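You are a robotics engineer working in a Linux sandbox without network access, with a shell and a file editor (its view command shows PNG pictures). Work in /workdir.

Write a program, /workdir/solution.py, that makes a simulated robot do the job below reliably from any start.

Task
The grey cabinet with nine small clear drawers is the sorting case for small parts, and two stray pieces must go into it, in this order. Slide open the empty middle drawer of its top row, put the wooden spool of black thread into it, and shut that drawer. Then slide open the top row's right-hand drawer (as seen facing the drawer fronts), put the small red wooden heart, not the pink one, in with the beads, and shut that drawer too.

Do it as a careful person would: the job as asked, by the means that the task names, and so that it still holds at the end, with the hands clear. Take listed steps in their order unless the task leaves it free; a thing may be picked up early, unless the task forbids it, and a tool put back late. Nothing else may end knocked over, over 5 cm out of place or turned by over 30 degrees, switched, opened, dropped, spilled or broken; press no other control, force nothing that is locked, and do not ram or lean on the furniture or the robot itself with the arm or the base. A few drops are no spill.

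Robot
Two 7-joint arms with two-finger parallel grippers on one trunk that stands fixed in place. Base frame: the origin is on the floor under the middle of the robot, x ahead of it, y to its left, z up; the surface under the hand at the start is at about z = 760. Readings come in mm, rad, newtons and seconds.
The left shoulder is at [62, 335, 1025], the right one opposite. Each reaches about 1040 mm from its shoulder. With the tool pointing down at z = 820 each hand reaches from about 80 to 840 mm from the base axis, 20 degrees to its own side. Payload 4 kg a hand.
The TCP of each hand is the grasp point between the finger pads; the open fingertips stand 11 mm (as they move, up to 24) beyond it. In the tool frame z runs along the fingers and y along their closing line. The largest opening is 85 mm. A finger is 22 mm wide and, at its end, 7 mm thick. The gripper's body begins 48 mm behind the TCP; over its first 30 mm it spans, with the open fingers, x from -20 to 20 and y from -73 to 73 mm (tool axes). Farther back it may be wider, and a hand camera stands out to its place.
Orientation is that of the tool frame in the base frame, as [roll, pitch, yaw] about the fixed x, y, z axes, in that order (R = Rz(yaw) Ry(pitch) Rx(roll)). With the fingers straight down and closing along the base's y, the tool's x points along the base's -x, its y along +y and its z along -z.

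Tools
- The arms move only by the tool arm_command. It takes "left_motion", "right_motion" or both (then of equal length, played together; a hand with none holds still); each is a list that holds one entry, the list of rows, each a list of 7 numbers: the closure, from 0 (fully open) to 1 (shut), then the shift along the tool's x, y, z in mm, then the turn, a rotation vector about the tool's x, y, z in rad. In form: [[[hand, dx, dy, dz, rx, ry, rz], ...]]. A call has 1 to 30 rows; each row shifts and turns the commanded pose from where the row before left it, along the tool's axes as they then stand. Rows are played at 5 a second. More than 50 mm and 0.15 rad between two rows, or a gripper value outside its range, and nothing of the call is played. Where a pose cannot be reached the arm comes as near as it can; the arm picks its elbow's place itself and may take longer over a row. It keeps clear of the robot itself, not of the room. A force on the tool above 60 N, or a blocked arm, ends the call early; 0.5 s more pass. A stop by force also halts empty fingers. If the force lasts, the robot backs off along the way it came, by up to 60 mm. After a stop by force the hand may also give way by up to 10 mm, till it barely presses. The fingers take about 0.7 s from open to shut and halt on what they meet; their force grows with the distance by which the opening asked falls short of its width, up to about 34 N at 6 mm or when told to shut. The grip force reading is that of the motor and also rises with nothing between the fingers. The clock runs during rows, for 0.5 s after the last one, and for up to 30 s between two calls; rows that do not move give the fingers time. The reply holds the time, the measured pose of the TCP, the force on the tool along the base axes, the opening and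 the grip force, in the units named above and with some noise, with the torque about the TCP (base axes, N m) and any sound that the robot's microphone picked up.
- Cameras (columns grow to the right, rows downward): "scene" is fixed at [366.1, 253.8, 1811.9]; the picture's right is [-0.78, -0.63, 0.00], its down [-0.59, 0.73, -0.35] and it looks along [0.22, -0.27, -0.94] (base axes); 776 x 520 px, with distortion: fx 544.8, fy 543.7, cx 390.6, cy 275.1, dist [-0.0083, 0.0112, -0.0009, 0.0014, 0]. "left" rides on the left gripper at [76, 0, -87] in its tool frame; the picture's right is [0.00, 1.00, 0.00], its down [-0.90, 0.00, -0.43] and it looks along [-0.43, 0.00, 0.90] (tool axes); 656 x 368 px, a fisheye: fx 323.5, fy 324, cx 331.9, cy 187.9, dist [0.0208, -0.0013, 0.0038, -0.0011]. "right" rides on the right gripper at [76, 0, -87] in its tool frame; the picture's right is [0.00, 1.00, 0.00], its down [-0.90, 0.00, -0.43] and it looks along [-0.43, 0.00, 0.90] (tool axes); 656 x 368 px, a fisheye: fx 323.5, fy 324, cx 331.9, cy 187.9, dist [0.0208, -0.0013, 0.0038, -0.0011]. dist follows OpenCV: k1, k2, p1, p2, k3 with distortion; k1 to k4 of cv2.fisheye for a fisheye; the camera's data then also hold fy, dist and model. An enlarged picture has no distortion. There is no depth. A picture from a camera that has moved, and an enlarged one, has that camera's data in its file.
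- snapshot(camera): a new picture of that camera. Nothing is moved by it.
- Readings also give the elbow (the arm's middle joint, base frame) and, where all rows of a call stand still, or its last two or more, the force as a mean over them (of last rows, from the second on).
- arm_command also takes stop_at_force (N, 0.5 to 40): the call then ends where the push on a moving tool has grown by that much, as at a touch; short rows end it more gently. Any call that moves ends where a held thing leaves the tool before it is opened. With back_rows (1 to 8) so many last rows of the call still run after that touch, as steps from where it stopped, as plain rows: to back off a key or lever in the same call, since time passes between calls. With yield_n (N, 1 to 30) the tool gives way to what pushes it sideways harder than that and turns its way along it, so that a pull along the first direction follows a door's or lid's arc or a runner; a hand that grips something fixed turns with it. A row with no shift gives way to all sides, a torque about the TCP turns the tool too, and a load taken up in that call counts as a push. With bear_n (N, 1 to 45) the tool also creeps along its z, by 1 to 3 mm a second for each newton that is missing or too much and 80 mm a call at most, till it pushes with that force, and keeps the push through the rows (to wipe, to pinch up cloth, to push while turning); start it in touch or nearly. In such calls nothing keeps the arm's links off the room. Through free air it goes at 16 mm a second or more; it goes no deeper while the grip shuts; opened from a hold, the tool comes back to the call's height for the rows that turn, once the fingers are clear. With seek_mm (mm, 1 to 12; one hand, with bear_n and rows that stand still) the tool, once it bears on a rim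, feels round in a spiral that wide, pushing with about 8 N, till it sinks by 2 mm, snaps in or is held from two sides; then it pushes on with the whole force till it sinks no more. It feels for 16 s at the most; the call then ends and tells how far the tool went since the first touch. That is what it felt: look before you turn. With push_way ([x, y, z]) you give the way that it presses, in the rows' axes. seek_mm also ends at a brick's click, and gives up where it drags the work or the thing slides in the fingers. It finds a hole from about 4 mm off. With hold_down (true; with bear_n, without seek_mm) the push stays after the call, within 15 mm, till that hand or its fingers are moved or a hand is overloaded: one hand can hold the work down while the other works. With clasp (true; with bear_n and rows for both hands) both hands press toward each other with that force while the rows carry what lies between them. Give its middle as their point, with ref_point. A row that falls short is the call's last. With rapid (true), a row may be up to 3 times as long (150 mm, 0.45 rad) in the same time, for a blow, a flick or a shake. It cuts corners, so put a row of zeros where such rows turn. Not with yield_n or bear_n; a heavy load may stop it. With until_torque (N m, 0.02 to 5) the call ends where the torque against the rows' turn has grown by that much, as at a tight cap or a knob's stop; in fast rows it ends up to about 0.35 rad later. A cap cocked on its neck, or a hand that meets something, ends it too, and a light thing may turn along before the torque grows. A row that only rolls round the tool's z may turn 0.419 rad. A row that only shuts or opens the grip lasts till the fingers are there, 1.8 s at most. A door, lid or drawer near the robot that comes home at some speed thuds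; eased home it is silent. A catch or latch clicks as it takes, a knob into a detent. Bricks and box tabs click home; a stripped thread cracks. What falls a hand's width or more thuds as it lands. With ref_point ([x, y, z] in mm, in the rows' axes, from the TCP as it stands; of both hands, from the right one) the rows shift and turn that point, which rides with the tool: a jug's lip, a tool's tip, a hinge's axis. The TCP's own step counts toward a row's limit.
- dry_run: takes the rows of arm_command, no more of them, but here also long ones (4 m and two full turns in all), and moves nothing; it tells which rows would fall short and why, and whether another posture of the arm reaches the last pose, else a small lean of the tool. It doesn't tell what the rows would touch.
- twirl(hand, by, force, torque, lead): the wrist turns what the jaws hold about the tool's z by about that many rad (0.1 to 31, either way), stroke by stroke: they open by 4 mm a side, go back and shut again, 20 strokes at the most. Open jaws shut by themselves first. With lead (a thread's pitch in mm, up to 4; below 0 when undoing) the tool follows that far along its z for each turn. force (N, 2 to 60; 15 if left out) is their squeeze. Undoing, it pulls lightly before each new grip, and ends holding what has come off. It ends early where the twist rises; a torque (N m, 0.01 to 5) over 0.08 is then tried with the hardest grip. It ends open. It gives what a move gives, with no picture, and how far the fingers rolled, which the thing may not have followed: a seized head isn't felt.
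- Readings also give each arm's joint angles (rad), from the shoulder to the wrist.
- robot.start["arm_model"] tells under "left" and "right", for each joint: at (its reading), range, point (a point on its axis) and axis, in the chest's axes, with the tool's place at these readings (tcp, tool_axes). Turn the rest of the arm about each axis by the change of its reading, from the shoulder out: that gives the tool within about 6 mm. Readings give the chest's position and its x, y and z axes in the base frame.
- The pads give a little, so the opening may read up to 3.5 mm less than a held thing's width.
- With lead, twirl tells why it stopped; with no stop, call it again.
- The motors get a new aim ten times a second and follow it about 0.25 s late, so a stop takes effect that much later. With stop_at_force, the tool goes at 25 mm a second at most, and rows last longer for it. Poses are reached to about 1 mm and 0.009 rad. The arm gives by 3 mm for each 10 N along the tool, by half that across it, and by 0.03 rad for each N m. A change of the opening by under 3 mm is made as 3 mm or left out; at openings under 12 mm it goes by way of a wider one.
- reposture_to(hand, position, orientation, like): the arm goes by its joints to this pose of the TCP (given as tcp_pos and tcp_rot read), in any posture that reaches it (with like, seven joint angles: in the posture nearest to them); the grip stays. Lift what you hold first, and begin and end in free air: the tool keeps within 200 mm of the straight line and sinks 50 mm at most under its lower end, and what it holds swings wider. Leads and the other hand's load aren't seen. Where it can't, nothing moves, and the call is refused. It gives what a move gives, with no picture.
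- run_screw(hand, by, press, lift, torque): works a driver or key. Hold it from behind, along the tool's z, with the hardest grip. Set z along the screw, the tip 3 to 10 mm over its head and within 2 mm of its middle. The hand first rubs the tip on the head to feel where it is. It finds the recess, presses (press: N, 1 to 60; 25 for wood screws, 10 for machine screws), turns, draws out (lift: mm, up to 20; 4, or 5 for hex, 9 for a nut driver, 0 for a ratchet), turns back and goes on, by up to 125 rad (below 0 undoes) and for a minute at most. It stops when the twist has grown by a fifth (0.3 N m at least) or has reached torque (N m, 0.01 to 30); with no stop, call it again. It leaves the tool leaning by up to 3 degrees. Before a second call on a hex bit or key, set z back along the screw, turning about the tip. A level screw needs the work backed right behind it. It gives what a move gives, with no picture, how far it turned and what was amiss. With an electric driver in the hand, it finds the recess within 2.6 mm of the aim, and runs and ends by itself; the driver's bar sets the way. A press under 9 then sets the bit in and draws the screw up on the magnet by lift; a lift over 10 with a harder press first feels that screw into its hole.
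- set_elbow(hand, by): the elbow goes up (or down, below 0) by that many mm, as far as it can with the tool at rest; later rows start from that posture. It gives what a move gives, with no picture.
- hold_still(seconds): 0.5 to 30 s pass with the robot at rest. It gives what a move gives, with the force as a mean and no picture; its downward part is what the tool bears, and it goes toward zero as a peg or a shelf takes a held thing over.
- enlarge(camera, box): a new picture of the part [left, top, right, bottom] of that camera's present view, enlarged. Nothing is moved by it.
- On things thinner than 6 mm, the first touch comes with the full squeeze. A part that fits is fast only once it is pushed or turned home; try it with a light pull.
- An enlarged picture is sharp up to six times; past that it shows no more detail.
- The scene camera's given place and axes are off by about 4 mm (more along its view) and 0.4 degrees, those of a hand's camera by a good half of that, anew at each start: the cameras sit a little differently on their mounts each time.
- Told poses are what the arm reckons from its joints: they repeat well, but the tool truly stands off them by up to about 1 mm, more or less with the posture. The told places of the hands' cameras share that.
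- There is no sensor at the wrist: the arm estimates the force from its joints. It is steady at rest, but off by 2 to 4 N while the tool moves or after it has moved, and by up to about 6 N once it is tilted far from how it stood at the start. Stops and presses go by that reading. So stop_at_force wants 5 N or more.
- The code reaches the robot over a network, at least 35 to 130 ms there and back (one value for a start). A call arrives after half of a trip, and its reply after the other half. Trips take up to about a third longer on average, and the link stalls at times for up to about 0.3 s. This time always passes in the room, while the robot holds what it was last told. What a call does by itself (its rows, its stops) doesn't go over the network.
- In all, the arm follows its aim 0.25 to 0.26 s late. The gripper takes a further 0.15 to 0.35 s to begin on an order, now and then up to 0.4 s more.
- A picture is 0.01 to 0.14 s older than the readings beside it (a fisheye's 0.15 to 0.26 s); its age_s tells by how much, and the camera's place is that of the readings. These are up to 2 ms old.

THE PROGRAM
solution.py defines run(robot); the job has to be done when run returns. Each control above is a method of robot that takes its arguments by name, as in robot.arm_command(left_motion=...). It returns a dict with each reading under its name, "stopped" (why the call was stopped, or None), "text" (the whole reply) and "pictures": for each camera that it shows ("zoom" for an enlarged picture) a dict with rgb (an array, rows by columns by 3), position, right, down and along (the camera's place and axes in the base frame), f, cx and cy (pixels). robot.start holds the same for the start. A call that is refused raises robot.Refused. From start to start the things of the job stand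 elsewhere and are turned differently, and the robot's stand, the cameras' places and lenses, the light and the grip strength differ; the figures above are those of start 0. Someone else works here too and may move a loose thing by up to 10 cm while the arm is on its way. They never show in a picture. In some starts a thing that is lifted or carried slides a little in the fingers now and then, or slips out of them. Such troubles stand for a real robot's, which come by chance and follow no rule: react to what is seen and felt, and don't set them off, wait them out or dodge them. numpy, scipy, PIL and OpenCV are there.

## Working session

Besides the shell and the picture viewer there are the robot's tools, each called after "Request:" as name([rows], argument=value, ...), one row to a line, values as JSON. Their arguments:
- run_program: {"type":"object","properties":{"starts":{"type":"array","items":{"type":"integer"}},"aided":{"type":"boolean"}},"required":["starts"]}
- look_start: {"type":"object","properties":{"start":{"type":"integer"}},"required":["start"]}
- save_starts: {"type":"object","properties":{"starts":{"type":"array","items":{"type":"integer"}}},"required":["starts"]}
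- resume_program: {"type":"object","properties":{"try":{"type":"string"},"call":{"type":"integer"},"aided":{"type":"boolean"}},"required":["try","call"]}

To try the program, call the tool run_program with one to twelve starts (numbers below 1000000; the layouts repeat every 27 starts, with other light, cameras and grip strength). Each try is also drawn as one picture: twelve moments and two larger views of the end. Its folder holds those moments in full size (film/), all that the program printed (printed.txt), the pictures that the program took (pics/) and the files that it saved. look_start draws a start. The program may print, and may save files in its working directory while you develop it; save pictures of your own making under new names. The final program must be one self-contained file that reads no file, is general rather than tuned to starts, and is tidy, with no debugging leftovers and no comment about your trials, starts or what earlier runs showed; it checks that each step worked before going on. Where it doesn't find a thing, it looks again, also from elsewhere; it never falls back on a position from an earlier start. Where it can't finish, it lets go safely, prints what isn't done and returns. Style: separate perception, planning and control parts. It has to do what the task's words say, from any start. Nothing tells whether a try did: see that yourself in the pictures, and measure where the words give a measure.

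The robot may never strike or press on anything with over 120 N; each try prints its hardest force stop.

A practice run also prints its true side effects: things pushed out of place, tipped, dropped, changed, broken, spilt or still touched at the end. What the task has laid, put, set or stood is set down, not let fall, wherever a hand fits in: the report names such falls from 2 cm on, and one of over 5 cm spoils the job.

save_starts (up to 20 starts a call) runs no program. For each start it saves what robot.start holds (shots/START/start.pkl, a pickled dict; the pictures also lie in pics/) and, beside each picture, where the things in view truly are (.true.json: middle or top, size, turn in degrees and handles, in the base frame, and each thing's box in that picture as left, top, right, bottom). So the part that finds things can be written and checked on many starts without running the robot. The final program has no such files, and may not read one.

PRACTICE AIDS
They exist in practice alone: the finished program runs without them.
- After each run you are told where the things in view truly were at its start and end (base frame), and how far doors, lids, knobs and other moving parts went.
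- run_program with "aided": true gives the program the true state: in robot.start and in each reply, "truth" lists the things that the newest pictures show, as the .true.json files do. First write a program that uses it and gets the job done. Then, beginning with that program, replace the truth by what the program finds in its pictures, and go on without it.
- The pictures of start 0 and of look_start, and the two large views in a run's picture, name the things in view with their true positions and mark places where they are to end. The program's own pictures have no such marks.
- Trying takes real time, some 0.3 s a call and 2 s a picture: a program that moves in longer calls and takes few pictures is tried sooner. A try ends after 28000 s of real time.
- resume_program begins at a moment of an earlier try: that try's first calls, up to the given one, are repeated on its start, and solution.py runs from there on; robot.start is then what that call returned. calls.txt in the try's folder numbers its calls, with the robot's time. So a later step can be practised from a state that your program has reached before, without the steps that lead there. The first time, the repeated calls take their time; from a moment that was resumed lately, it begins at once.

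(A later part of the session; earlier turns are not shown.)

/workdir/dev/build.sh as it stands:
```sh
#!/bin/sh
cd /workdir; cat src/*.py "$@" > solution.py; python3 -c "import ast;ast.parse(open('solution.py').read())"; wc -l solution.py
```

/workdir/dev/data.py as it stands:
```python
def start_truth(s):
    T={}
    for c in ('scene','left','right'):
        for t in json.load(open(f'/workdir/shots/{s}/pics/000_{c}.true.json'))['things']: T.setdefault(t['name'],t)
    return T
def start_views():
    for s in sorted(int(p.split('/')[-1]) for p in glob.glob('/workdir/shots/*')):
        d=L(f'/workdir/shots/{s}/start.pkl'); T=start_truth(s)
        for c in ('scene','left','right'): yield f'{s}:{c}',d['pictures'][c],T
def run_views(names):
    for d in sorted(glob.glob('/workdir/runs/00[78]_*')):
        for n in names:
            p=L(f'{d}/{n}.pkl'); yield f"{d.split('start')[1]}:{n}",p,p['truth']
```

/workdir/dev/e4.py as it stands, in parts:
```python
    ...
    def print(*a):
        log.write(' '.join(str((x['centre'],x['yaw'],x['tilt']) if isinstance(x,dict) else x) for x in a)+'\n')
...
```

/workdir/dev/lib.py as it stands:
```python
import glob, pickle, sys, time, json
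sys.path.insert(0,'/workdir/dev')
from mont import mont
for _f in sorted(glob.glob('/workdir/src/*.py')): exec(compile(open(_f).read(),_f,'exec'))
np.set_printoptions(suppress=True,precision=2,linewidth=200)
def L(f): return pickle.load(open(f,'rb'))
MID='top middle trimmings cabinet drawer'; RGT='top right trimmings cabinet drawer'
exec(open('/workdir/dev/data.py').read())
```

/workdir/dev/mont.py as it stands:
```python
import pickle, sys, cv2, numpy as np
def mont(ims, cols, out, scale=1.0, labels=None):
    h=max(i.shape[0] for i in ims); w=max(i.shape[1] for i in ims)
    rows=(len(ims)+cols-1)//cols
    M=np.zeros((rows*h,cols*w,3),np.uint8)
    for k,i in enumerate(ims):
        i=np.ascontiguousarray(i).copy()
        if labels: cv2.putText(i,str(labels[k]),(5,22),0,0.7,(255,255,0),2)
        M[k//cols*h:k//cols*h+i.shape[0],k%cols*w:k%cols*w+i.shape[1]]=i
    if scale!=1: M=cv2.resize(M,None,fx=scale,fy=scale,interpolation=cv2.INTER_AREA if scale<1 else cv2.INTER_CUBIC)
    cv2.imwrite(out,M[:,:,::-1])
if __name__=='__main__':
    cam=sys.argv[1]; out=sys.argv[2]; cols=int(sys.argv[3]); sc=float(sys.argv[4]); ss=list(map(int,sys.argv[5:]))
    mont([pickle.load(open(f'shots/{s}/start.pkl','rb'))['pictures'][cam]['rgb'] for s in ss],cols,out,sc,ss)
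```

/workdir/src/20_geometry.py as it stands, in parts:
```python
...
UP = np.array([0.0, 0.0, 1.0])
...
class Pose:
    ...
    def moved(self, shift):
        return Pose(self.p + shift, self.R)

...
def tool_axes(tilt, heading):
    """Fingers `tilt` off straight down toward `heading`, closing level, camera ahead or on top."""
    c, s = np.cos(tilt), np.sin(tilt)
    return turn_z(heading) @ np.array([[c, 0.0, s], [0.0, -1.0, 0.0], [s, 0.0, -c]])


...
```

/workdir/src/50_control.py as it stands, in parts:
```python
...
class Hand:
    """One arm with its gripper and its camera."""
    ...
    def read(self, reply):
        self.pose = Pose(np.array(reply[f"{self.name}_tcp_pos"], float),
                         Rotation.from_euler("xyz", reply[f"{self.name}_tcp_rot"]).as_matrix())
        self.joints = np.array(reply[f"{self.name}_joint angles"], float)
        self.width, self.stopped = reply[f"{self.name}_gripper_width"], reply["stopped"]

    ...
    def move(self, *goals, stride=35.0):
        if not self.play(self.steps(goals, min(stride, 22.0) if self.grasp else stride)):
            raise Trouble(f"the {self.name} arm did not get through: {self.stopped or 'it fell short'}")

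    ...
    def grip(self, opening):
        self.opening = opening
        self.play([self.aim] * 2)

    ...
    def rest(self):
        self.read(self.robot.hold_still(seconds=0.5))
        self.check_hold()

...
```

```bash
cd /workdir; wc -l src/*; cat runs/010_start2/log.txt; echo; grep -v '   cmd' runs/010_start13/log.txt | cut -c1-220
```

```text
   13 src/10_head.py
  164 src/20_geometry.py
   60 src/30_picture.py
  147 src/31_cabinet.py
  158 src/32_pieces.py
  344 src/40_planning.py
  147 src/50_control.py
  282 src/60_job.py
 1315 total
   3.3 reposture right [P([450.0, -150.0, 1120.0] t30 h180) [0.5, 0.1, 0.0, 1.8, 0.0, 0.8, 2.6]]  -> None at [450.1, -149.9, 1119.9] w85.0
  12.9 reposture right [P([520.0, -400.0, 980.0] t10 h0) [-0.6, 0.4, -0.6, 1.7, 0.3, 1.0, -0.1]]  -> None at [519.8, -400.0, 979.2] w85.0
  16.1     cmd right 15 [630.1, -33.0, 983.7] F [0.0, 0.7, 1.5] w 85.0 [0.963, 0.532, 0.335, 1.815, 1.377, 0.391, -1.932]
  16.1   ! calibrate the right arm did not get through: it fell short
  22.2     cmd left 27 [519.9, 400.2, 980.0] F [-0.9, 0.1, 1.5] w 85.0 [0.262, 0.34, 0.586, 1.733, -0.286, 0.969, 0.426]
  26.1 reposture left [P([520.0, 400.0, 980.0] t10 h0) [-0.6, 0.4, -0.6, 1.7, 0.3, 1.0, -0.1]]  -> None at [520.1, 400.0, 979.9] w85.0
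  29.4     cmd right 13 [519.7, -399.9, 979.4] F [0.0, -0.1, 1.1] w 85.0 [-0.63, 0.384, -0.623, 1.705, 0.25, 0.953, -0.065]

   3.4 reposture right [P([450.0, -150.0, 1120.0] t30 h180) [0.5, 0.1, 0.0, 1.8, 0.0, 0.8, 2.6]]  -> None at [450.1, -150.4, 1120.0] w85.1
  13.2 reposture right [P([520.0, -400.0, 980.0] t10 h0) [-0.6, 0.4, -0.6, 1.7, 0.3, 1.0, -0.1]]  -> None at [520.1, -400.5, 979.8] w85.1
  27.6 reposture right [P([520.0, -400.0, 980.0] t10 h0) [-0.6, 0.4, -0.6, 1.7, 0.3, 1.0, -0.1]]  -> None at [520.2, -400.0, 980.5] w85.1
  27.6 calibrate  [right pic2 C(726.0 14.0 1.00 {}) C(726.0 14.0 1.00 {}) 0]  -> True C(727.5 19.3 -0.08 {})
  30.3 reposture left [P([450.0, 150.0, 1120.0] t30 h180) [0.5, 0.1, 0.0, 1.8, 0.0, 0.8, 2.6]]  -> None at [449.6, 149.9, 1119.7] w85.1
  40.0 reposture left [P([520.0, 400.0, 980.0] t10 h0) [-0.6, 0.4, -0.6, 1.7, 0.3, 1.0, -0.1]]  -> None at [520.4, 399.8, 979.6] w85.1
  49.4 calibrate  [left pic4 C(727.5 19.3 -0.08 {}) C(726.0 18.0 1.00 {}) 0]  -> True C(728.0 19.0 -0.03 {})
  49.4 hints  [spool [pic4 pic4 pic4 pic4]]  -> [[1026.8, 734.5, 774.0] [1038.0, 732.8, 774.0]] 
  49.4 look_at  [[1026.8, 734.5, 774.0] 300.0]  -> None 
  49.4 look_at  [[1038.0, 732.8, 774.0] 300.0]  -> None 
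  53.6 hints  [spool [pic7 pic7 pic7]]  -> [[398.2, 353.9, 781.5] [396.4, 364.7, 781.5]] 
  58.9 look_at  [[398.2, 353.9, 781.5] 300.0]  -> pic8 
  58.9 sight  [spool pic8]  -> S(spool [399.3, 354.3, 781.5] m0.80) 
  58.9 choose_grasp  [S(spool [399.3, 354.3, 781.5] m0.80) C(728.0 19.0 -0.03 {0: 113.0})]  -> G(left P([399.3, 356.9, 799.6] t25 h-90) w28.0 c1.4) 
  58.9 choose_grasp  [S(spool [399.3, 354.3, 781.5] m0.80) C(728.0 19.0 -0.03 {0: 0.0})]  -> G(left P([399.3, 356.9, 799.6] t25 h-90) w28.0 c1.4) 
  67.0 look_at_drawer  [left 0]  -> pic9 C(728.0 18.9 -0.05 {0: -0.2})
  71.3 feel left [P([706.6, 18.9, 945.0] t58 h-0) 5.0]  -> True at [706.9, 19.1, 944.6] w85.1
  73.4 grip left [0.0]  -> None at [706.6, 19.1, 944.7] w67.3
  80.3 grip left [85.0]  -> None at [593.9, 18.5, 944.7] w85.1
  81.8 pull_tab left [P([706.6, 18.9, 945.0] t58 h-0) [-113.2, 0.1, -0.0]]  -> [-112.7, -0.4, -0.3] at [563.6, 18.3, 950.4] w85.1
  84.5 look_at_drawer  [left 0]  -> pic10 C(727.1 18.5 0.11 {0: 111.5})
  93.2 sight  [spool pic11]  -> S(spool [399.2, 354.4, 781.5] m0.89) 
  93.2 choose_grasp  [S(spool [399.2, 354.4, 781.5] m0.89) C(727.1 18.5 0.11 {0: 111.5}) G(left P([399.3, 356.9, 799.6] t25 h-90) w28.0 c1.4)]  -> G(left P([399.2, 357.0, 799.6] t25 h-90) w28.0 c1.4) 
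  98.9 feel left [P([399.2, 357.0, 799.6] t25 h-90) 5.0]  -> True at [399.4, 356.6, 799.5] w48.5
 100.5 grip left [0.0]  -> None at [399.1, 356.5, 799.4] w27.4
 102.6 take left [G(left P([399.2, 357.0, 799.6] t25 h-90) w28.0 c1.4)]  -> True at [399.5, 386.6, 863.6] w27.4
 112.6 feel left [P([674.3, 18.4, 967.6] t25 h0) 5.0]  -> True at [675.9, 18.4, 967.1] w27.4
 115.1 feel left [P([674.3, 18.4, 953.6] t25 h0) 1.5] [5.0] -> True at [676.5, 18.3, 953.2] w27.4
 116.3 grip left [35.0]  -> None at [676.5, 18.3, 953.3] w35.5
 118.7 set_down left [P([674.3, 18.4, 953.6] t25 h0)]  -> True at [676.3, 19.3, 1026.2] w35.5
 120.2 grip left [85.0]  -> None at [676.3, 19.3, 1026.5] w85.1
 121.3 sight  [spool pic12]  -> S(spool [676.8, 18.0, 934.5] m0.87) 
 121.3 put  [left]  -> True 
 125.4 look_at_drawer  [left 0]  -> pic13 C(726.7 18.3 0.09 {0: 111.4})
 129.4 feel left [P([593.8, 18.1, 945.0] t58 h0) 5.0]  -> True at [595.4, 18.7, 944.7] w85.1
 131.5 grip left [0.0]  -> None at [595.5, 18.7, 944.9] w67.3
 137.2   STOP left None ['heard: click'] [706.6, 18.4, 944.5] F [-3.6, -1.0, 0.9] w 67.3
 138.6 grip left [85.0]  -> None at [709.0, 19.1, 944.0] w85.1
 140.2 pull_tab left [P([593.8, 18.1, 945.0] t58 h0) [113.4, 0.2, 0.0]]  -> [112.8, 0.3, -0.5] at [678.5, 18.5, 948.6] w85.1
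 142.9 look_at_drawer  [left 0]  -> pic14 C(726.1 18.1 0.21 {0: -0.0})
 142.9 hints  [red heart [pic14 pic14 pic14 pic14]]  -> [[583.5, -267.3, 762.5] [582.5, -269.2, 762.5]] 
 150.7 look_at  [[583.5, -267.3, 762.5] 300.0]  -> pic15 
 150.7 sight  [red heart pic15]  -> S(red heart [584.5, -268.1, 762.5] m0.90) 
 150.7 choose_grasp  [S(red heart [584.5, -268.1, 762.5] m0.90) C(726.1 18.1 0.21 {0: -0.0, -1: 113.0})]  -> G(right P([584.5, -268.1, 783.8] t0 h28) w32.0 c1.9) 
 150.7 choose_grasp  [S(red heart [584.5, -268.1, 762.5] m0.90) C(726.1 18.1 0.21 {0: -0.0, -1: 0.0})]  -> G(right P([584.5, -268.1, 783.8] t0 h28) w32.0 c1.9) 
 154.1 look_at_drawer  [right -1]  -> pic16 C(727.1 19.6 0.32 {0: -0.0, -1: -0.4})
 158.1 feel right [P([706.6, -96.5, 945.0] t58 h0) 5.0]  -> True at [706.2, -96.4, 944.7] w85.1
 160.2 grip right [0.0]  -> None at [705.9, -96.7, 944.7] w67.3
 167.0 grip right [85.0]  -> None at [593.5, -97.2, 944.8] w85.1
 168.6 pull_tab right [P([706.6, -96.5, 945.0] t58 h0) [-113.4, -0.6, -0.0]]  -> [-113.1, -0.6, -0.2] at [562.7, -97.2, 950.1] w85.1
 171.2 look_at_drawer  [right -1]  -> pic17 C(726.7 20.2 0.62 {0: -0.0, -1: 112.3})
 177.0 sight  [red heart pic18]  -> S(red heart [585.6, -268.1, 762.5] m0.94) 
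 177.0 choose_grasp  [S(red heart [585.6, -268.1, 762.5] m0.94) C(726.7 20.2 0.62 {0: -0.0, -1: 112.3}) G(right P([584.5, -268.1, 783.8] t0 h28) w32.0 c1.9)]  -> G(right P([585.6, -268.1, 783.8] t0 h28) w32.0 c1.9) 
 181.5 feel right [P([585.6, -268.1, 789.8] t0 h28) 5.0]  -> True at [585.7, -268.4, 790.1] w52.5
 184.9   STOP right stopped in row 14 (right hand): the force on the tool changed by as much as was asked; the commanded pose now lies on the row's line, as far along as the tool got [] [585.5, -267.9, 780.4] F [0.2, -0.
 184.9 feel right [P([585.6, -268.1, 773.8] t0 h28) 1.0] [5.0] -> False at [585.5, -267.9, 780.4] w52.5
 185.8 find_table right [G(right P([585.6, -268.1, 783.8] t0 h28) w32.0 c1.9)]  -> True at [585.7, -268.7, 784.1] w52.5
 187.6 grip right [0.0]  -> None at [585.5, -268.6, 784.0] w0.0
 189.2 grip right [52.0]  -> None at [585.6, -268.7, 784.2] w52.2
 191.1 take right [G(right P([585.6, -268.1, 783.8] t0 h28) w32.0 c1.9)]  -> False at [585.9, -268.3, 853.8] w52.2
 192.5 grip right [85.0]  -> None at [585.9, -268.3, 853.7] w85.1
 196.6 look_at  [[585.6, -268.1, 762.5] 300.0]  -> pic19 
 196.6 sight  [red heart pic19]  -> S(red heart [513.4, -264.3, 762.5] m0.90) 
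 196.6 choose_grasp  [S(red heart [513.4, -264.3, 762.5] m0.90) C(726.7 20.2 0.62 {0: -0.0, -1: 113.0})]  -> G(right P([513.4, -264.3, 783.8] t0 h32) w32.0 c1.9) 
 196.6 choose_grasp  [S(red heart [513.4, -264.3, 762.5] m0.90) C(726.7 20.2 0.62 {0: -0.0, -1: 0.0})]  -> G(right P([513.4, -264.3, 783.8] t0 h32) w32.0 c1.9) 
 201.1 sight  [red heart pic20]  -> S(red heart [515.0, -264.8, 762.5] m0.94) 
 201.1 choose_grasp  [S(red heart [515.0, -264.8, 762.5] m0.94) C(726.7 20.2 0.62 {0: -0.0, -1: 112.3}) G(right P([513.4, -264.3, 783.8] t0 h32) w32.0 c1.9)]  -> G(right P([515.0, -264.8, 783.8] t0 h28) w32.0 c1.9) 
 205.7 feel right [P([515.0, -264.8, 789.8] t0 h28) 5.0]  -> True at [515.4, -264.1, 789.1] w52.2
 208.7   STOP right stopped in row 12 (right hand): the force on the tool changed by as much as was asked; the commanded pose now lies on the row's line, as far along as the tool got [] [515.6, -265.2, 780.7] F [-1.6, 0.
 208.7 feel right [P([515.0, -264.8, 773.8] t0 h28) 1.0] [5.0] -> False at [515.6, -265.2, 780.7] w52.2
 209.7 find_table right [G(right P([515.0, -264.8, 783.8] t0 h28) w32.0 c1.9)]  -> True at [514.7, -263.9, 783.5] w52.2
 211.2 grip right [0.0]  -> None at [514.6, -264.0, 784.5] w31.8
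 213.4 take right [G(right P([515.0, -264.8, 783.8] t0 h28) w32.0 c1.9)]  -> True at [514.7, -264.5, 854.1] w31.8
 221.8 feel right [P([691.1, -96.2, 954.6] t15 h1) 5.0]  -> True at [691.1, -96.8, 954.1] w31.8
 224.3 feel right [P([691.1, -96.2, 940.6] t15 h1) 1.5] [5.0] -> True at [691.4, -96.9, 940.0] w31.8
 230.1 grip right [39.0]  -> None at [691.3, -96.9, 939.6] w32.9
 232.6 set_down right [P([691.1, -96.2, 940.6] t15 h1)]  -> True at [691.0, -95.9, 1011.5] w39.2
 234.2 grip right [85.0]  -> None at [691.1, -96.7, 1012.0] w85.1
 235.2 sight  [red heart pic21]  -> S(red heart [695.4, -96.7, 915.5] m0.92) 
 235.2 put  [right]  -> True 
 240.7 look_at_drawer  [right -1]  -> pic22 C(726.8 20.3 0.63 {0: -0.0, -1: 112.8})
 244.7 feel right [P([593.7, -97.1, 945.0] t58 h1) 5.0]  -> True at [593.6, -97.0, 943.2] w85.1
 246.6 grip right [0.0]  -> None at [593.6, -97.3, 942.9] w67.3
 252.3   STOP right None ['heard: click'] [707.2, -96.4, 943.0] F [-7.4, -5.1, -3.8] w 67.3
 254.3 grip right [85.0]  -> None at [707.2, -96.3, 943.0] w85.1
 255.9 pull_tab right [P([593.7, -97.1, 945.0] t58 h1) [114.8, 1.3, 0.0]]  -> [113.5, 0.7, -2.0] at [678.6, -96.3, 948.4] w85.1
 258.5 look_at_drawer  [right -1]  -> pic23 C(726.5 20.0 0.64 {0: -0.0, -1: -0.3})
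```

View /workdir/runs/010_start2/film.png

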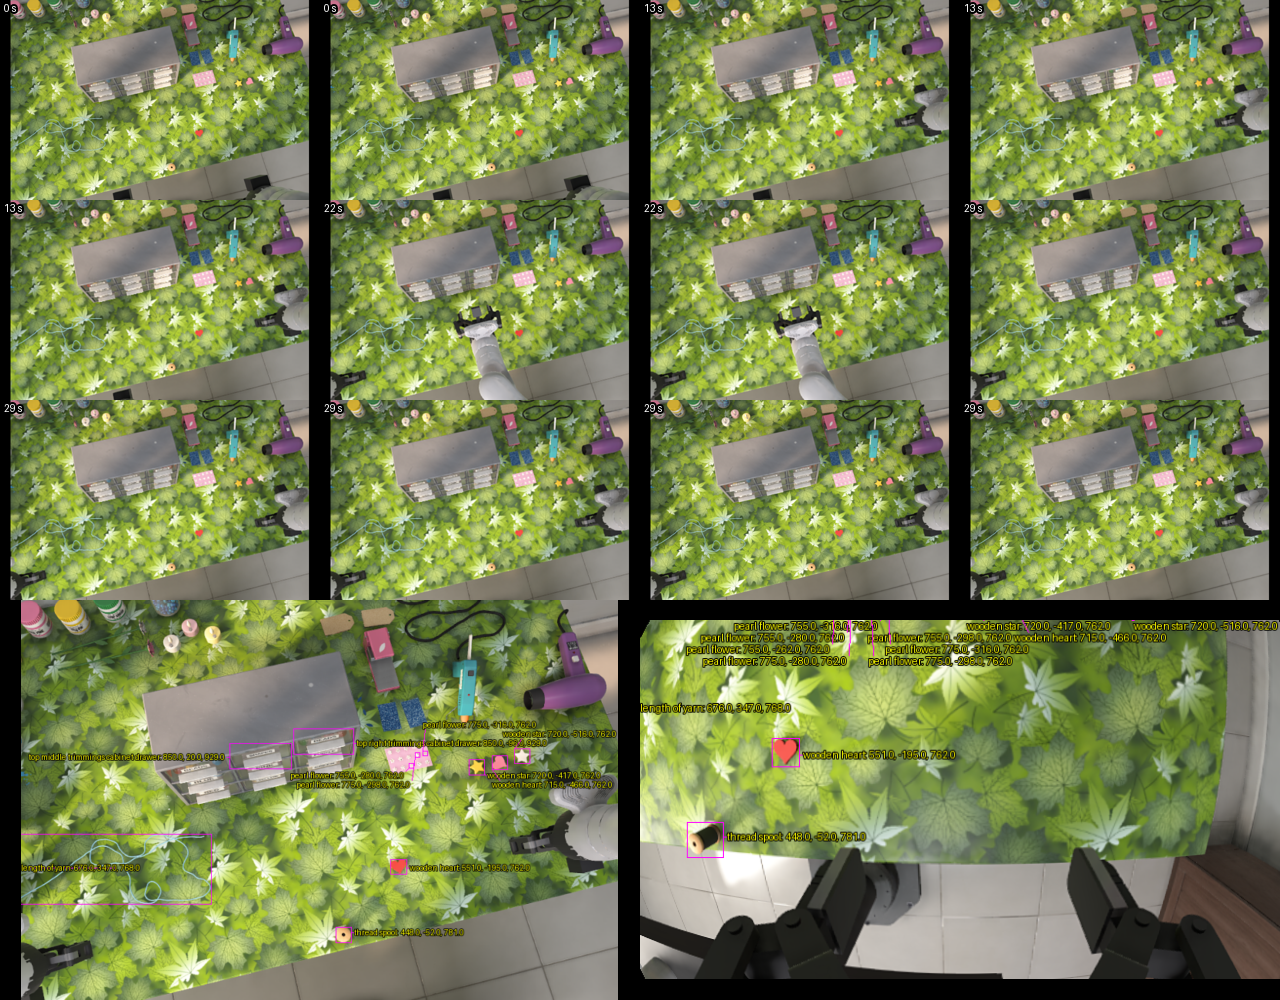

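```bash
cd /workdir && awk '$1>213 && $1<256' runs/010_start13/log.txt | cut -c1-150; for s in 4 21; do echo; grep -A9 'feel right \[P(\[7[34]' runs/010_start$s/log.txt | grep -v t58 | cut -c1-130 | tail -14; done; ls runs/010_start13 runs/010_start13/film
```

```text
 213.4     cmd right 8 [514.7, -264.5, 854.1] F [-1.3, -0.7, -0.2] w 31.8 [-0.201, 0.646, -0.525, 1.728, 0.405, 0.878, -0.01]
 213.4 take right [G(right P([515.0, -264.8, 783.8] t0 h28) w32.0 c1.9)]  -> True at [514.7, -264.5, 854.1] w31.8
 218.4     cmd right 22 [691.2, -96.0, 1013.1] F [-1.0, -1.4, -1.7] w 31.8 [0.246, 0.773, -0.38, 0.89, 0.396, 1.29, -0.552]
 221.8     cmd right 14 [691.1, -96.8, 954.1] F [0.4, 0.3, -1.1] w 31.8 [0.236, 0.798, -0.361, 1.035, 0.408, 1.126, -0.592]
 221.8 feel right [P([691.1, -96.2, 954.6] t15 h1) 5.0]  -> True at [691.1, -96.8, 954.1] w31.8
 224.3     cmd right 10 [691.4, -96.9, 940.0] F [0.8, 0.7, -0.2] w 31.8 [0.236, 0.808, -0.354, 1.061, 0.412, 1.091, -0.6]
 224.3 feel right [P([691.1, -96.2, 940.6] t15 h1) 1.5] [5.0] -> True at [691.4, -96.9, 940.0] w31.8
 230.1     cmd right 2 [691.3, -96.9, 939.6] F [0.8, 0.5, 0.1] w 32.9 [0.236, 0.808, -0.354, 1.061, 0.412, 1.091, -0.6]
 230.1 grip right [39.0]  -> None at [691.3, -96.9, 939.6] w32.9
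 232.6     cmd right 9 [691.0, -95.9, 1011.5] F [-1.6, 1.1, -2.4] w 39.2 [0.243, 0.773, -0.387, 0.897, 0.403, 1.285, -0.557]
 232.6 set_down right [P([691.1, -96.2, 940.6] t15 h1)]  -> True at [691.0, -95.9, 1011.5] w39.2
 234.2     cmd right 2 [691.1, -96.7, 1012.0] F [-1.3, 1.4, -1.9] w 85.1 [0.241, 0.771, -0.387, 0.899, 0.403, 1.283, -0.557]
 234.2 grip right [85.0]  -> None at [691.1, -96.7, 1012.0] w85.1
 235.2 sight  [red heart pic21]  -> S(red heart [695.4, -96.7, 915.5] m0.92) 
 235.2 put  [right]  -> True 
 239.6     cmd right 14 [483.2, -97.8, 983.6] F [0.0, -0.7, -1.8] w 85.1 [0.89, 0.323, -0.084, 2.328, 1.831, 0.824, -2.569]
 240.7 look_at_drawer  [right -1]  -> pic22 C(726.8 20.3 0.63 {0: -0.0, -1: 112.8})
 242.3     cmd right 5 [563.6, -97.3, 947.5] F [-1.4, 0.0, -1.0] w 85.1 [0.726, 0.496, -0.047, 2.203, 2.08, 0.752, -2.672]
 244.7     cmd right 9 [593.6, -97.0, 943.2] F [-1.5, 0.1, -2.5] w 85.1 [0.674, 0.534, -0.04, 2.136, 2.122, 0.714, -2.658]
 244.7 feel right [P([593.7, -97.1, 945.0] t58 h1) 5.0]  -> True at [593.6, -97.0, 943.2] w85.1
 246.6     cmd right 2 [593.6, -97.3, 942.9] F [-1.1, 0.5, -2.6] w 67.3 [0.672, 0.534, -0.042, 2.138, 2.126, 0.716, -2.66]
 246.6 grip right [0.0]  -> None at [593.6, -97.3, 942.9] w67.3
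 250.8     cmd right 18 [701.6, -96.6, 942.9] F [0.4, -1.6, -3.7] w 67.3 [0.579, 0.653, 0.049, 1.843, 2.119, 0.51, -2.515]
 252.3   STOP right None ['heard: click'] [707.2, -96.4, 943.0] F [-7.4, -5.1, -3.8] w 67.3
 252.3     cmd right 5 [707.2, -96.4, 943.0] F [-7.4, -5.1, -3.8] w 67.3 [0.567, 0.66, 0.044, 1.831, 2.135, 0.501, -2.517]
 254.3     cmd right 2 [707.2, -96.3, 943.0] F [-2.6, -2.4, -4.2] w 85.1 [0.565, 0.66, 0.042, 1.833, 2.136, 0.503, -2.519]
 254.3 grip right [85.0]  -> None at [707.2, -96.3, 943.0] w85.1
 255.9     cmd right 5 [678.6, -96.3, 948.4] F [-2.4, -1.2, -3.1] w 85.1 [0.583, 0.614, 0.016, 1.911, 2.133, 0.552, -2.538]
 255.9 pull_tab right [P([593.7, -97.1, 945.0] t58 h1) [114.8, 1.3, 0.0]]  -> [113.5, 0.7, -2.0] at [678.6, -96.3, 948.4] w85.1

 201.8 feel right [P([731.7, -93.7, 955.3] t20 h-1) 5.0]  -> True at [731.3, -93.9, 954.4] w31.9
 204.4     cmd right 10 [730.9, -94.2, 941.2] F [-1.5, -0.8, 0.5] w 31.9 [0.253, 0.85, -0.337, 0.991, 0.464, 1.044, -0.63]
 204.4 feel right [P([731.7, -93.7, 941.3] t20 h-1) 1.5] [5.0] -> True at [730.9, -94.2, 941.2] w31.9
 210.1     cmd right 2 [730.9, -94.0, 941.2] F [-1.5, -0.4, 0.3] w 31.9 [0.253, 0.85, -0.337, 0.991, 0.463, 1.044, -0.63]
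 210.1 grip right [39.0]  -> None at [730.9, -94.0, 941.2] w31.9
 212.5     cmd right 9 [731.3, -93.9, 1014.1] F [-1.0, -2.1, -0.7] w 38.8 [0.257, 0.819, -0.374, 0.822, 0.452, 1.239, -0.572]
 212.5 set_down right [P([731.7, -93.7, 941.3] t20 h-1)]  -> True at [731.3, -93.9, 1014.1] w38.8
 214.3     cmd right 2 [731.2, -93.8, 1014.2] F [-1.0, -2.1, -0.8] w 85.1 [0.258, 0.819, -0.374, 0.82, 0.452, 1.239, -0.574]
 214.3 grip right [85.0]  -> None at [731.2, -93.8, 1014.2] w85.1
 215.4 sight  [red heart pic16]  -> S(red heart [737.5, -94.4, 915.5] m0.92) 
 215.4 put  [right]  -> True 
 219.4     cmd right 12 [531.0, -91.0, 985.2] F [-0.5, -1.5, -2.2] w 85.1 [0.89, 0.372, 0.045, 2.213, 1.854, 0.717, -2.508]

 199.6 feel right [P([742.8, -97.2, 955.1] t20 h0) 5.0]  -> True at [742.3, -96.9, 955.0] w31.9
 202.2     cmd right 10 [742.3, -96.6, 941.0] F [0.4, 0.9, 1.1] w 31.9 [0.291, 0.859, -0.227, 0.955, 0.363, 1.035, -0.545]
 202.2 feel right [P([742.8, -97.2, 941.1] t20 h0) 1.5] [5.0] -> True at [742.3, -96.6, 941.0] w31.9
 208.0     cmd right 2 [742.0, -96.6, 941.1] F [1.5, 0.9, 1.0] w 31.9 [0.288, 0.86, -0.23, 0.948, 0.358, 1.044, -0.539]
 208.0 grip right [39.0]  -> None at [742.0, -96.6, 941.1] w31.9
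 210.4     cmd right 9 [742.1, -96.4, 1014.2] F [0.1, -0.8, -1.0] w 39.2 [0.3, 0.831, -0.236, 0.771, 0.333, 1.239, -0.483]
 210.4 set_down right [P([742.8, -97.2, 941.1] t20 h0)]  -> True at [742.1, -96.4, 1014.2] w39.2
 212.0     cmd right 2 [741.8, -96.5, 1013.8] F [0.6, -1.0, -0.7] w 85.1 [0.3, 0.831, -0.236, 0.773, 0.333, 1.239, -0.485]
 212.0 grip right [85.0]  -> None at [741.8, -96.5, 1013.8] w85.1
 213.1 sight  [red heart pic16]  -> S(red heart [748.2, -96.0, 915.5] m0.93) 
 213.1 put  [right]  -> True 
 217.6     cmd right 14 [536.4, -98.1, 984.3] F [1.7, 0.1, 0.2] w 85.1 [1.004, 0.37, 0.236, 2.238, 1.957, 0.63, -2.59]
runs/010_start13:
calls.txt
film
film.png
log.txt
p1.pkl
p10.pkl
p11.pkl
p12.pkl
p13.pkl
p14.pkl
p15.pkl
p16.pkl
p17.pkl
p18.pkl
p19.pkl
p2.pkl
p20.pkl
p21.pkl
p22.pkl
p23.pkl
p3.pkl
p4.pkl
p5.pkl
p6.pkl
p7.pkl
p8.pkl
p9.pkl
pics
printed.txt
solution.py

runs/010_start13/film:
00_0s.png
01_24s.png
02_49s.png
03_66s.png
04_83s.png
05_103s.png
06_115s.png
07_137s.png
08_164s.png
09_197s.png
10_234s.png
11_263s.png
```

```bash
cd /workdir && awk '$2>198 && $2<212' runs/010_start21/calls.txt; cat > dev/e6.py <<'E'

def run(robot):
    h=Hand(robot,'right'); l=Hand(robot,'left'); h.opening=0.
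    import pickle
    def st(tag):
        r=robot.hold_still(seconds=0.5); print(tag,r['clock'],r['right_tcp_pos'],r['right_wrist_force'],r['right_moment'],r['right_gripper_width'],r['right_grasp_force'])
    st('start')
    l.move(Pose(np.array([560,-40,940.]),tool_axes(np.radians(85),np.radians(-15))))
    def snap(n):
        l.rest(); r=robot.enlarge(camera='left',box=[230,120,530,320]); pickle.dump(r['pictures']['zoom'],open(n+'.pkl','wb'))
    snap('a')
    h.opening=39.
    r=robot.arm_command(right_motion=[[[1-39/85,0,0,0,0,0,0]]]); print(r['text'][:200].replace('\n',' '))
    st('open'); snap('b')
    for i in range(8):
        h.move(h.aim.moved(2*UP)); st(f'up{2*i+2}')
    snap('c')
E
dev/build.sh dev/e6.py
```

```text
92 199.6 s arm_command
93 202.2 s arm_command
94 208.0 s arm_command
95 210.4 s arm_command
1332 solution.py
```

Request:
resume_program(try="010_start21", call=93)

```text
start 21: the program ran to its end; ended at 237 s after 26 calls; force stops 0; side effects: none; picture: runs/011_start21/film.png
truly, at the start (base frame, mm): top middle trimmings cabinet drawer middle [850.0, 20.0, 929.0], slid to 0.0 (shut 0.0, open 117.0); thread spool middle [628.0, 55.0, 781.0], turned -116.0 degrees; top right trimmings cabinet drawer middle [850.0, -96.0, 929.0], slid to 0.0 (shut 0.0, open 117.0); wooden heart middle [684.0, -235.0, 762.0], turned 49.0 degrees; top right trimmings cabinet drawer inside top [851.0, -96.0, 913.0], turned -90.0 degrees
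truly, at the end (base frame, mm): top middle trimmings cabinet drawer middle [847.0, 20.0, 929.0], slid to 0.0 (shut 0.0, open 117.0); thread spool middle [837.0, 20.0, 934.0], turned -116.0 degrees; top right trimmings cabinet drawer middle [737.0, -97.0, 929.0], slid to 111.3 (shut 0.0, open 117.0); wooden heart middle [750.0, -97.0, 915.0], turned 90.0 degrees; top right trimmings cabinet drawer inside top [738.0, -97.0, 913.0], turned -90.0 degrees; wooden bead middle [713.0, -97.0, 922.0], turned -90.0 degrees; wooden bead middle [713.0, -123.0, 922.0], turned -90.0 degrees; wooden bead middle [713.0, -71.0, 922.0], turned -90.0 degrees; wooden bead middle [687.0, -109.0, 922.0], turned -90.0 degrees; wooden bead middle [687.0, -85.0, 922.0], turned -90.0 degrees; wooden bead middle [687.0, -133.0, 922.0], turned -90.0 degrees; wooden bead middle [687.0, -61.0, 922.0], turned -90.0 degrees; purple ribbon reel middle [810.0, -72.0, 850.0], turned 60.0 degrees; purple ribbon reel middle [814.0, -120.0, 850.0], turned 60.0 degrees; middle right trimmings cabinet drawer middle [848.0, -96.0, 858.0], slid to 0.0 (shut 0.0, open 117.0); pink ribbon reel middle [813.0, -4.0, 850.0], turned 30.0 degrees
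truly, parts that move: top middle trimmings cabinet drawer slides from 0 (shut) to 117 (open) mm: 0 at the start, 0 to 111.4 on the way, 0 at the end; top right trimmings cabinet drawer slides from 0 (shut) to 117 (open) mm: 0 at the start, 0 to 111.9 on the way, 111.3 at the end; bottom middle trimmings cabinet drawer slides from 0 (shut) to 117 (open) mm: 0 at the start, 0 to 0 on the way, 0 at the end; middle left trimmings cabinet drawer slides from 0 (shut) to 117 (open) mm: 0 at the start, 0 to 0 on the way, 0 at the end; middle middle trimmings cabinet drawer slides from 0 (shut) to 117 (open) mm: 0 at the start, 0 to 0 on the way, 0 at the end; top left trimmings cabinet drawer slides from 0 (shut) to 117 (open) mm: 0 at the start, 0 to 0 on the way, 0 at the end; middle right trimmings cabinet drawer slides from 0 (shut) to 117 (open) mm: 0 at the start, 0 to 0 on the way, 0 at the end
start 203.2 [742.2, -96.4, 941.2] [0.4, 1.0, 1.2] [-0.26, -0.04, -0.04] 31.9 40.9
clock: 215.9 left_tcp_pos: [561.5, -39.9, 939.4] left_tcp_rot: [3.112, -1.477, -0.225] left_wrist_force: [-0.9, 1.5, 1.8] left_mean force: [-0.7, 1.41, 1.89] left_moment: [0.06, 0.47, -0.07] left_grip
open 216.9 [742.2, -96.4, 941.4] [-0.5, 0.7, 0.6] [-0.22, -0.14, -0.12] 32.3 0.2
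up2 220.3 [742.2, -96.4, 941.4] [-0.7, 0.9, -2.3] [-0.24, -0.22, -0.07] 32.3 0.1
up4 222.5 [742.8, -96.4, 942.0] [-1.0, 0.8, -7.2] [-0.23, -0.3, -0.06] 32.8 0.0
up6 224.9 [742.6, -96.5, 948.5] [-0.2, 0.0, 3.2] [-0.07, -0.02, -0.04] 39.2 0.1
up8 227.1 [742.5, -96.5, 948.5] [0.0, 0.1, 0.8] [-0.07, -0.04, 0.0] 39.2 0.0
up10 229.4 [742.5, -96.6, 950.6] [0.0, 0.2, -0.4] [-0.03, -0.1, -0.04] 39.2 0.0
up12 231.6 [742.3, -96.8, 952.5] [-0.3, -0.5, -0.7] [0.0, -0.19, -0.05] 39.2 0.1
up14 233.8 [742.2, -97.0, 954.7] [-0.3, -0.4, -0.8] [-0.01, -0.19, -0.07] 39.2 0.1
up16 236.0 [742.3, -96.7, 956.4] [0.4, -0.7, -1.2] [0.04, -0.13, -0.06] 39.2 0.1
```

```bash
cd /workdir && python3 - <<'E'
exec(open('/workdir/dev/lib.py').read())
mont([L(f'runs/011_start21/{n}.pkl')['rgb'] for n in 'abc'],2,'view/x.png',1.0,'abc')
E
ls runs/011_start21/pics
```

```text
122_zoom.json
122_zoom.png
127_zoom.json
127_zoom.png
146_zoom.json
146_zoom.png
```

View /workdir/view/x.png

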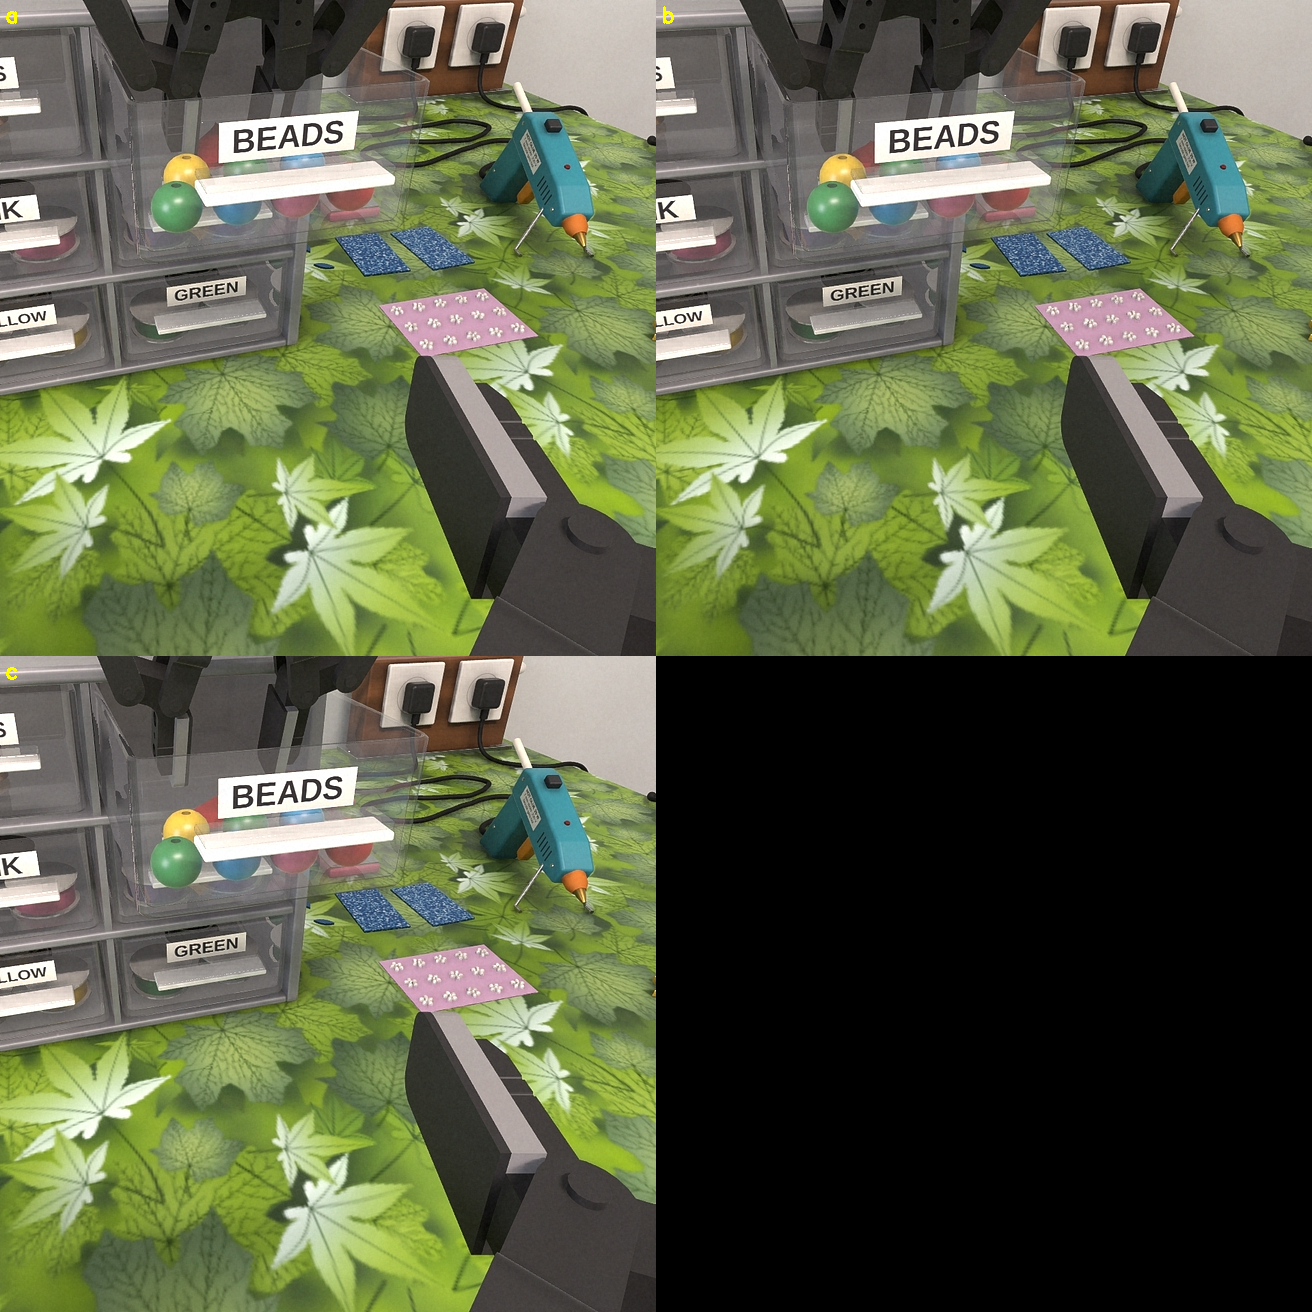

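```bash
cd /workdir && cat > dev/e6.py <<'E'

def run(robot):
    h=Hand(robot,'right'); h.opening=0.
    base=h.aim
    def st(tag):
        r=robot.hold_still(seconds=0.5); print(tag,r['right_tcp_pos'],r['right_wrist_force'],r['right_gripper_width'],r['right_grasp_force'])
    h.move(base.moved(6*UP),stride=3); h.grip(37.); st('open37 at +6')
    for dz in (5,4,3,2,1,0):
        h.move(base.moved(dz*UP),stride=3); st(dz)
    h.move(base.moved(12*UP),stride=3); h.grip(43.); st('open43 at +12')
    for dz in (10,8,6,4):
        h.move(base.moved(dz*UP),stride=3); st(dz)
E
dev/build.sh dev/e6.py
```

```text
1327 solution.py
```

Request:
resume_program(try="010_start21", call=93)

```text
start 21: the program ran to its end; ended at 227 s after 26 calls; force stops 0; side effects: bead cabinet drawer9 is still touched; picture: runs/012_start21/film.png
truly, at the start (base frame, mm): top middle trimmings cabinet drawer middle [850.0, 20.0, 929.0], slid to 0.0 (shut 0.0, open 117.0); thread spool middle [628.0, 55.0, 781.0], turned -116.0 degrees; top right trimmings cabinet drawer middle [850.0, -96.0, 929.0], slid to 0.0 (shut 0.0, open 117.0); wooden heart middle [684.0, -235.0, 762.0], turned 49.0 degrees; top right trimmings cabinet drawer inside top [851.0, -96.0, 913.0], turned -90.0 degrees
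truly, at the end (base frame, mm): top middle trimmings cabinet drawer middle [847.0, 20.0, 929.0], slid to 0.0 (shut 0.0, open 117.0); top right trimmings cabinet drawer middle [736.0, -97.0, 929.0], slid to 112.0 (shut 0.0, open 117.0); wooden heart middle [753.0, -99.0, 915.0], turned 91.0 degrees; top right trimmings cabinet drawer inside top [738.0, -97.0, 913.0], turned -90.0 degrees; wooden bead middle [712.0, -97.0, 922.0], turned -90.0 degrees; wooden bead middle [712.0, -123.0, 922.0], turned -90.0 degrees; wooden bead middle [712.0, -71.0, 922.0], turned -90.0 degrees; wooden bead middle [686.0, -109.0, 922.0], turned -90.0 degrees; wooden bead middle [686.0, -85.0, 922.0], turned -90.0 degrees; wooden bead middle [686.0, -133.0, 922.0], turned -90.0 degrees; wooden bead middle [686.0, -61.0, 922.0], turned -90.0 degrees; middle right trimmings cabinet drawer middle [848.0, -96.0, 858.0], slid to 0.0 (shut 0.0, open 117.0); middle middle trimmings cabinet drawer middle [847.0, 20.0, 858.0], slid to 0.0 (shut 0.0, open 117.0); trimmings cabinet middle [853.0, 20.0, 870.0], turned -90.0 degrees; pink ribbon reel middle [809.0, 44.0, 850.0], turned 30.0 degrees; green ribbon reel middle [810.0, -72.0, 780.0], turned -30.0 degrees
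truly, parts that move: top middle trimmings cabinet drawer slides from 0 (shut) to 117 (open) mm: 0 at the start, 0 to 0 on the way, 0 at the end; top right trimmings cabinet drawer slides from 0 (shut) to 117 (open) mm: 0 at the start, 0 to 112.4 on the way, 112 at the end; middle right trimmings cabinet drawer slides from 0 (shut) to 117 (open) mm: 0 at the start, 0 to 0 on the way, 0 at the end; middle middle trimmings cabinet drawer slides from 0 (shut) to 117 (open) mm: 0 at the start, 0 to 0 on the way, 0 at the end
open37 at +6 [741.9, -96.5, 947.1] [1.6, 0.1, 0.6] 37.2 0.1
5 [741.7, -96.4, 946.4] [2.2, 0.7, 1.4] 37.2 0.0
4 [741.6, -96.4, 946.3] [2.4, 0.4, 3.2] 37.2 0.1
3 [741.6, -96.3, 946.2] [2.3, 0.3, 4.5] 37.2 0.1
2 [741.6, -96.3, 946.2] [2.0, 0.0, 5.5] 37.2 0.1
1 [741.7, -96.3, 946.1] [1.8, 0.0, 6.5] 36.7 0.2
0 [741.8, -96.3, 946.1] [1.7, -0.2, 7.6] 36.7 0.1
open43 at +12 [741.7, -96.9, 952.8] [1.3, 0.4, 0.7] 43.1 0.1
10 [741.9, -96.9, 950.7] [1.5, 0.5, 1.8] 43.1 0.0
8 [742.1, -96.8, 950.6] [1.3, 0.4, 4.4] 43.6 0.3
6 [742.2, -96.8, 950.6] [1.0, 0.3, 5.6] 43.6 0.8
4 [742.4, -96.8, 950.7] [1.7, -0.1, 8.7] 43.6 0.3
```

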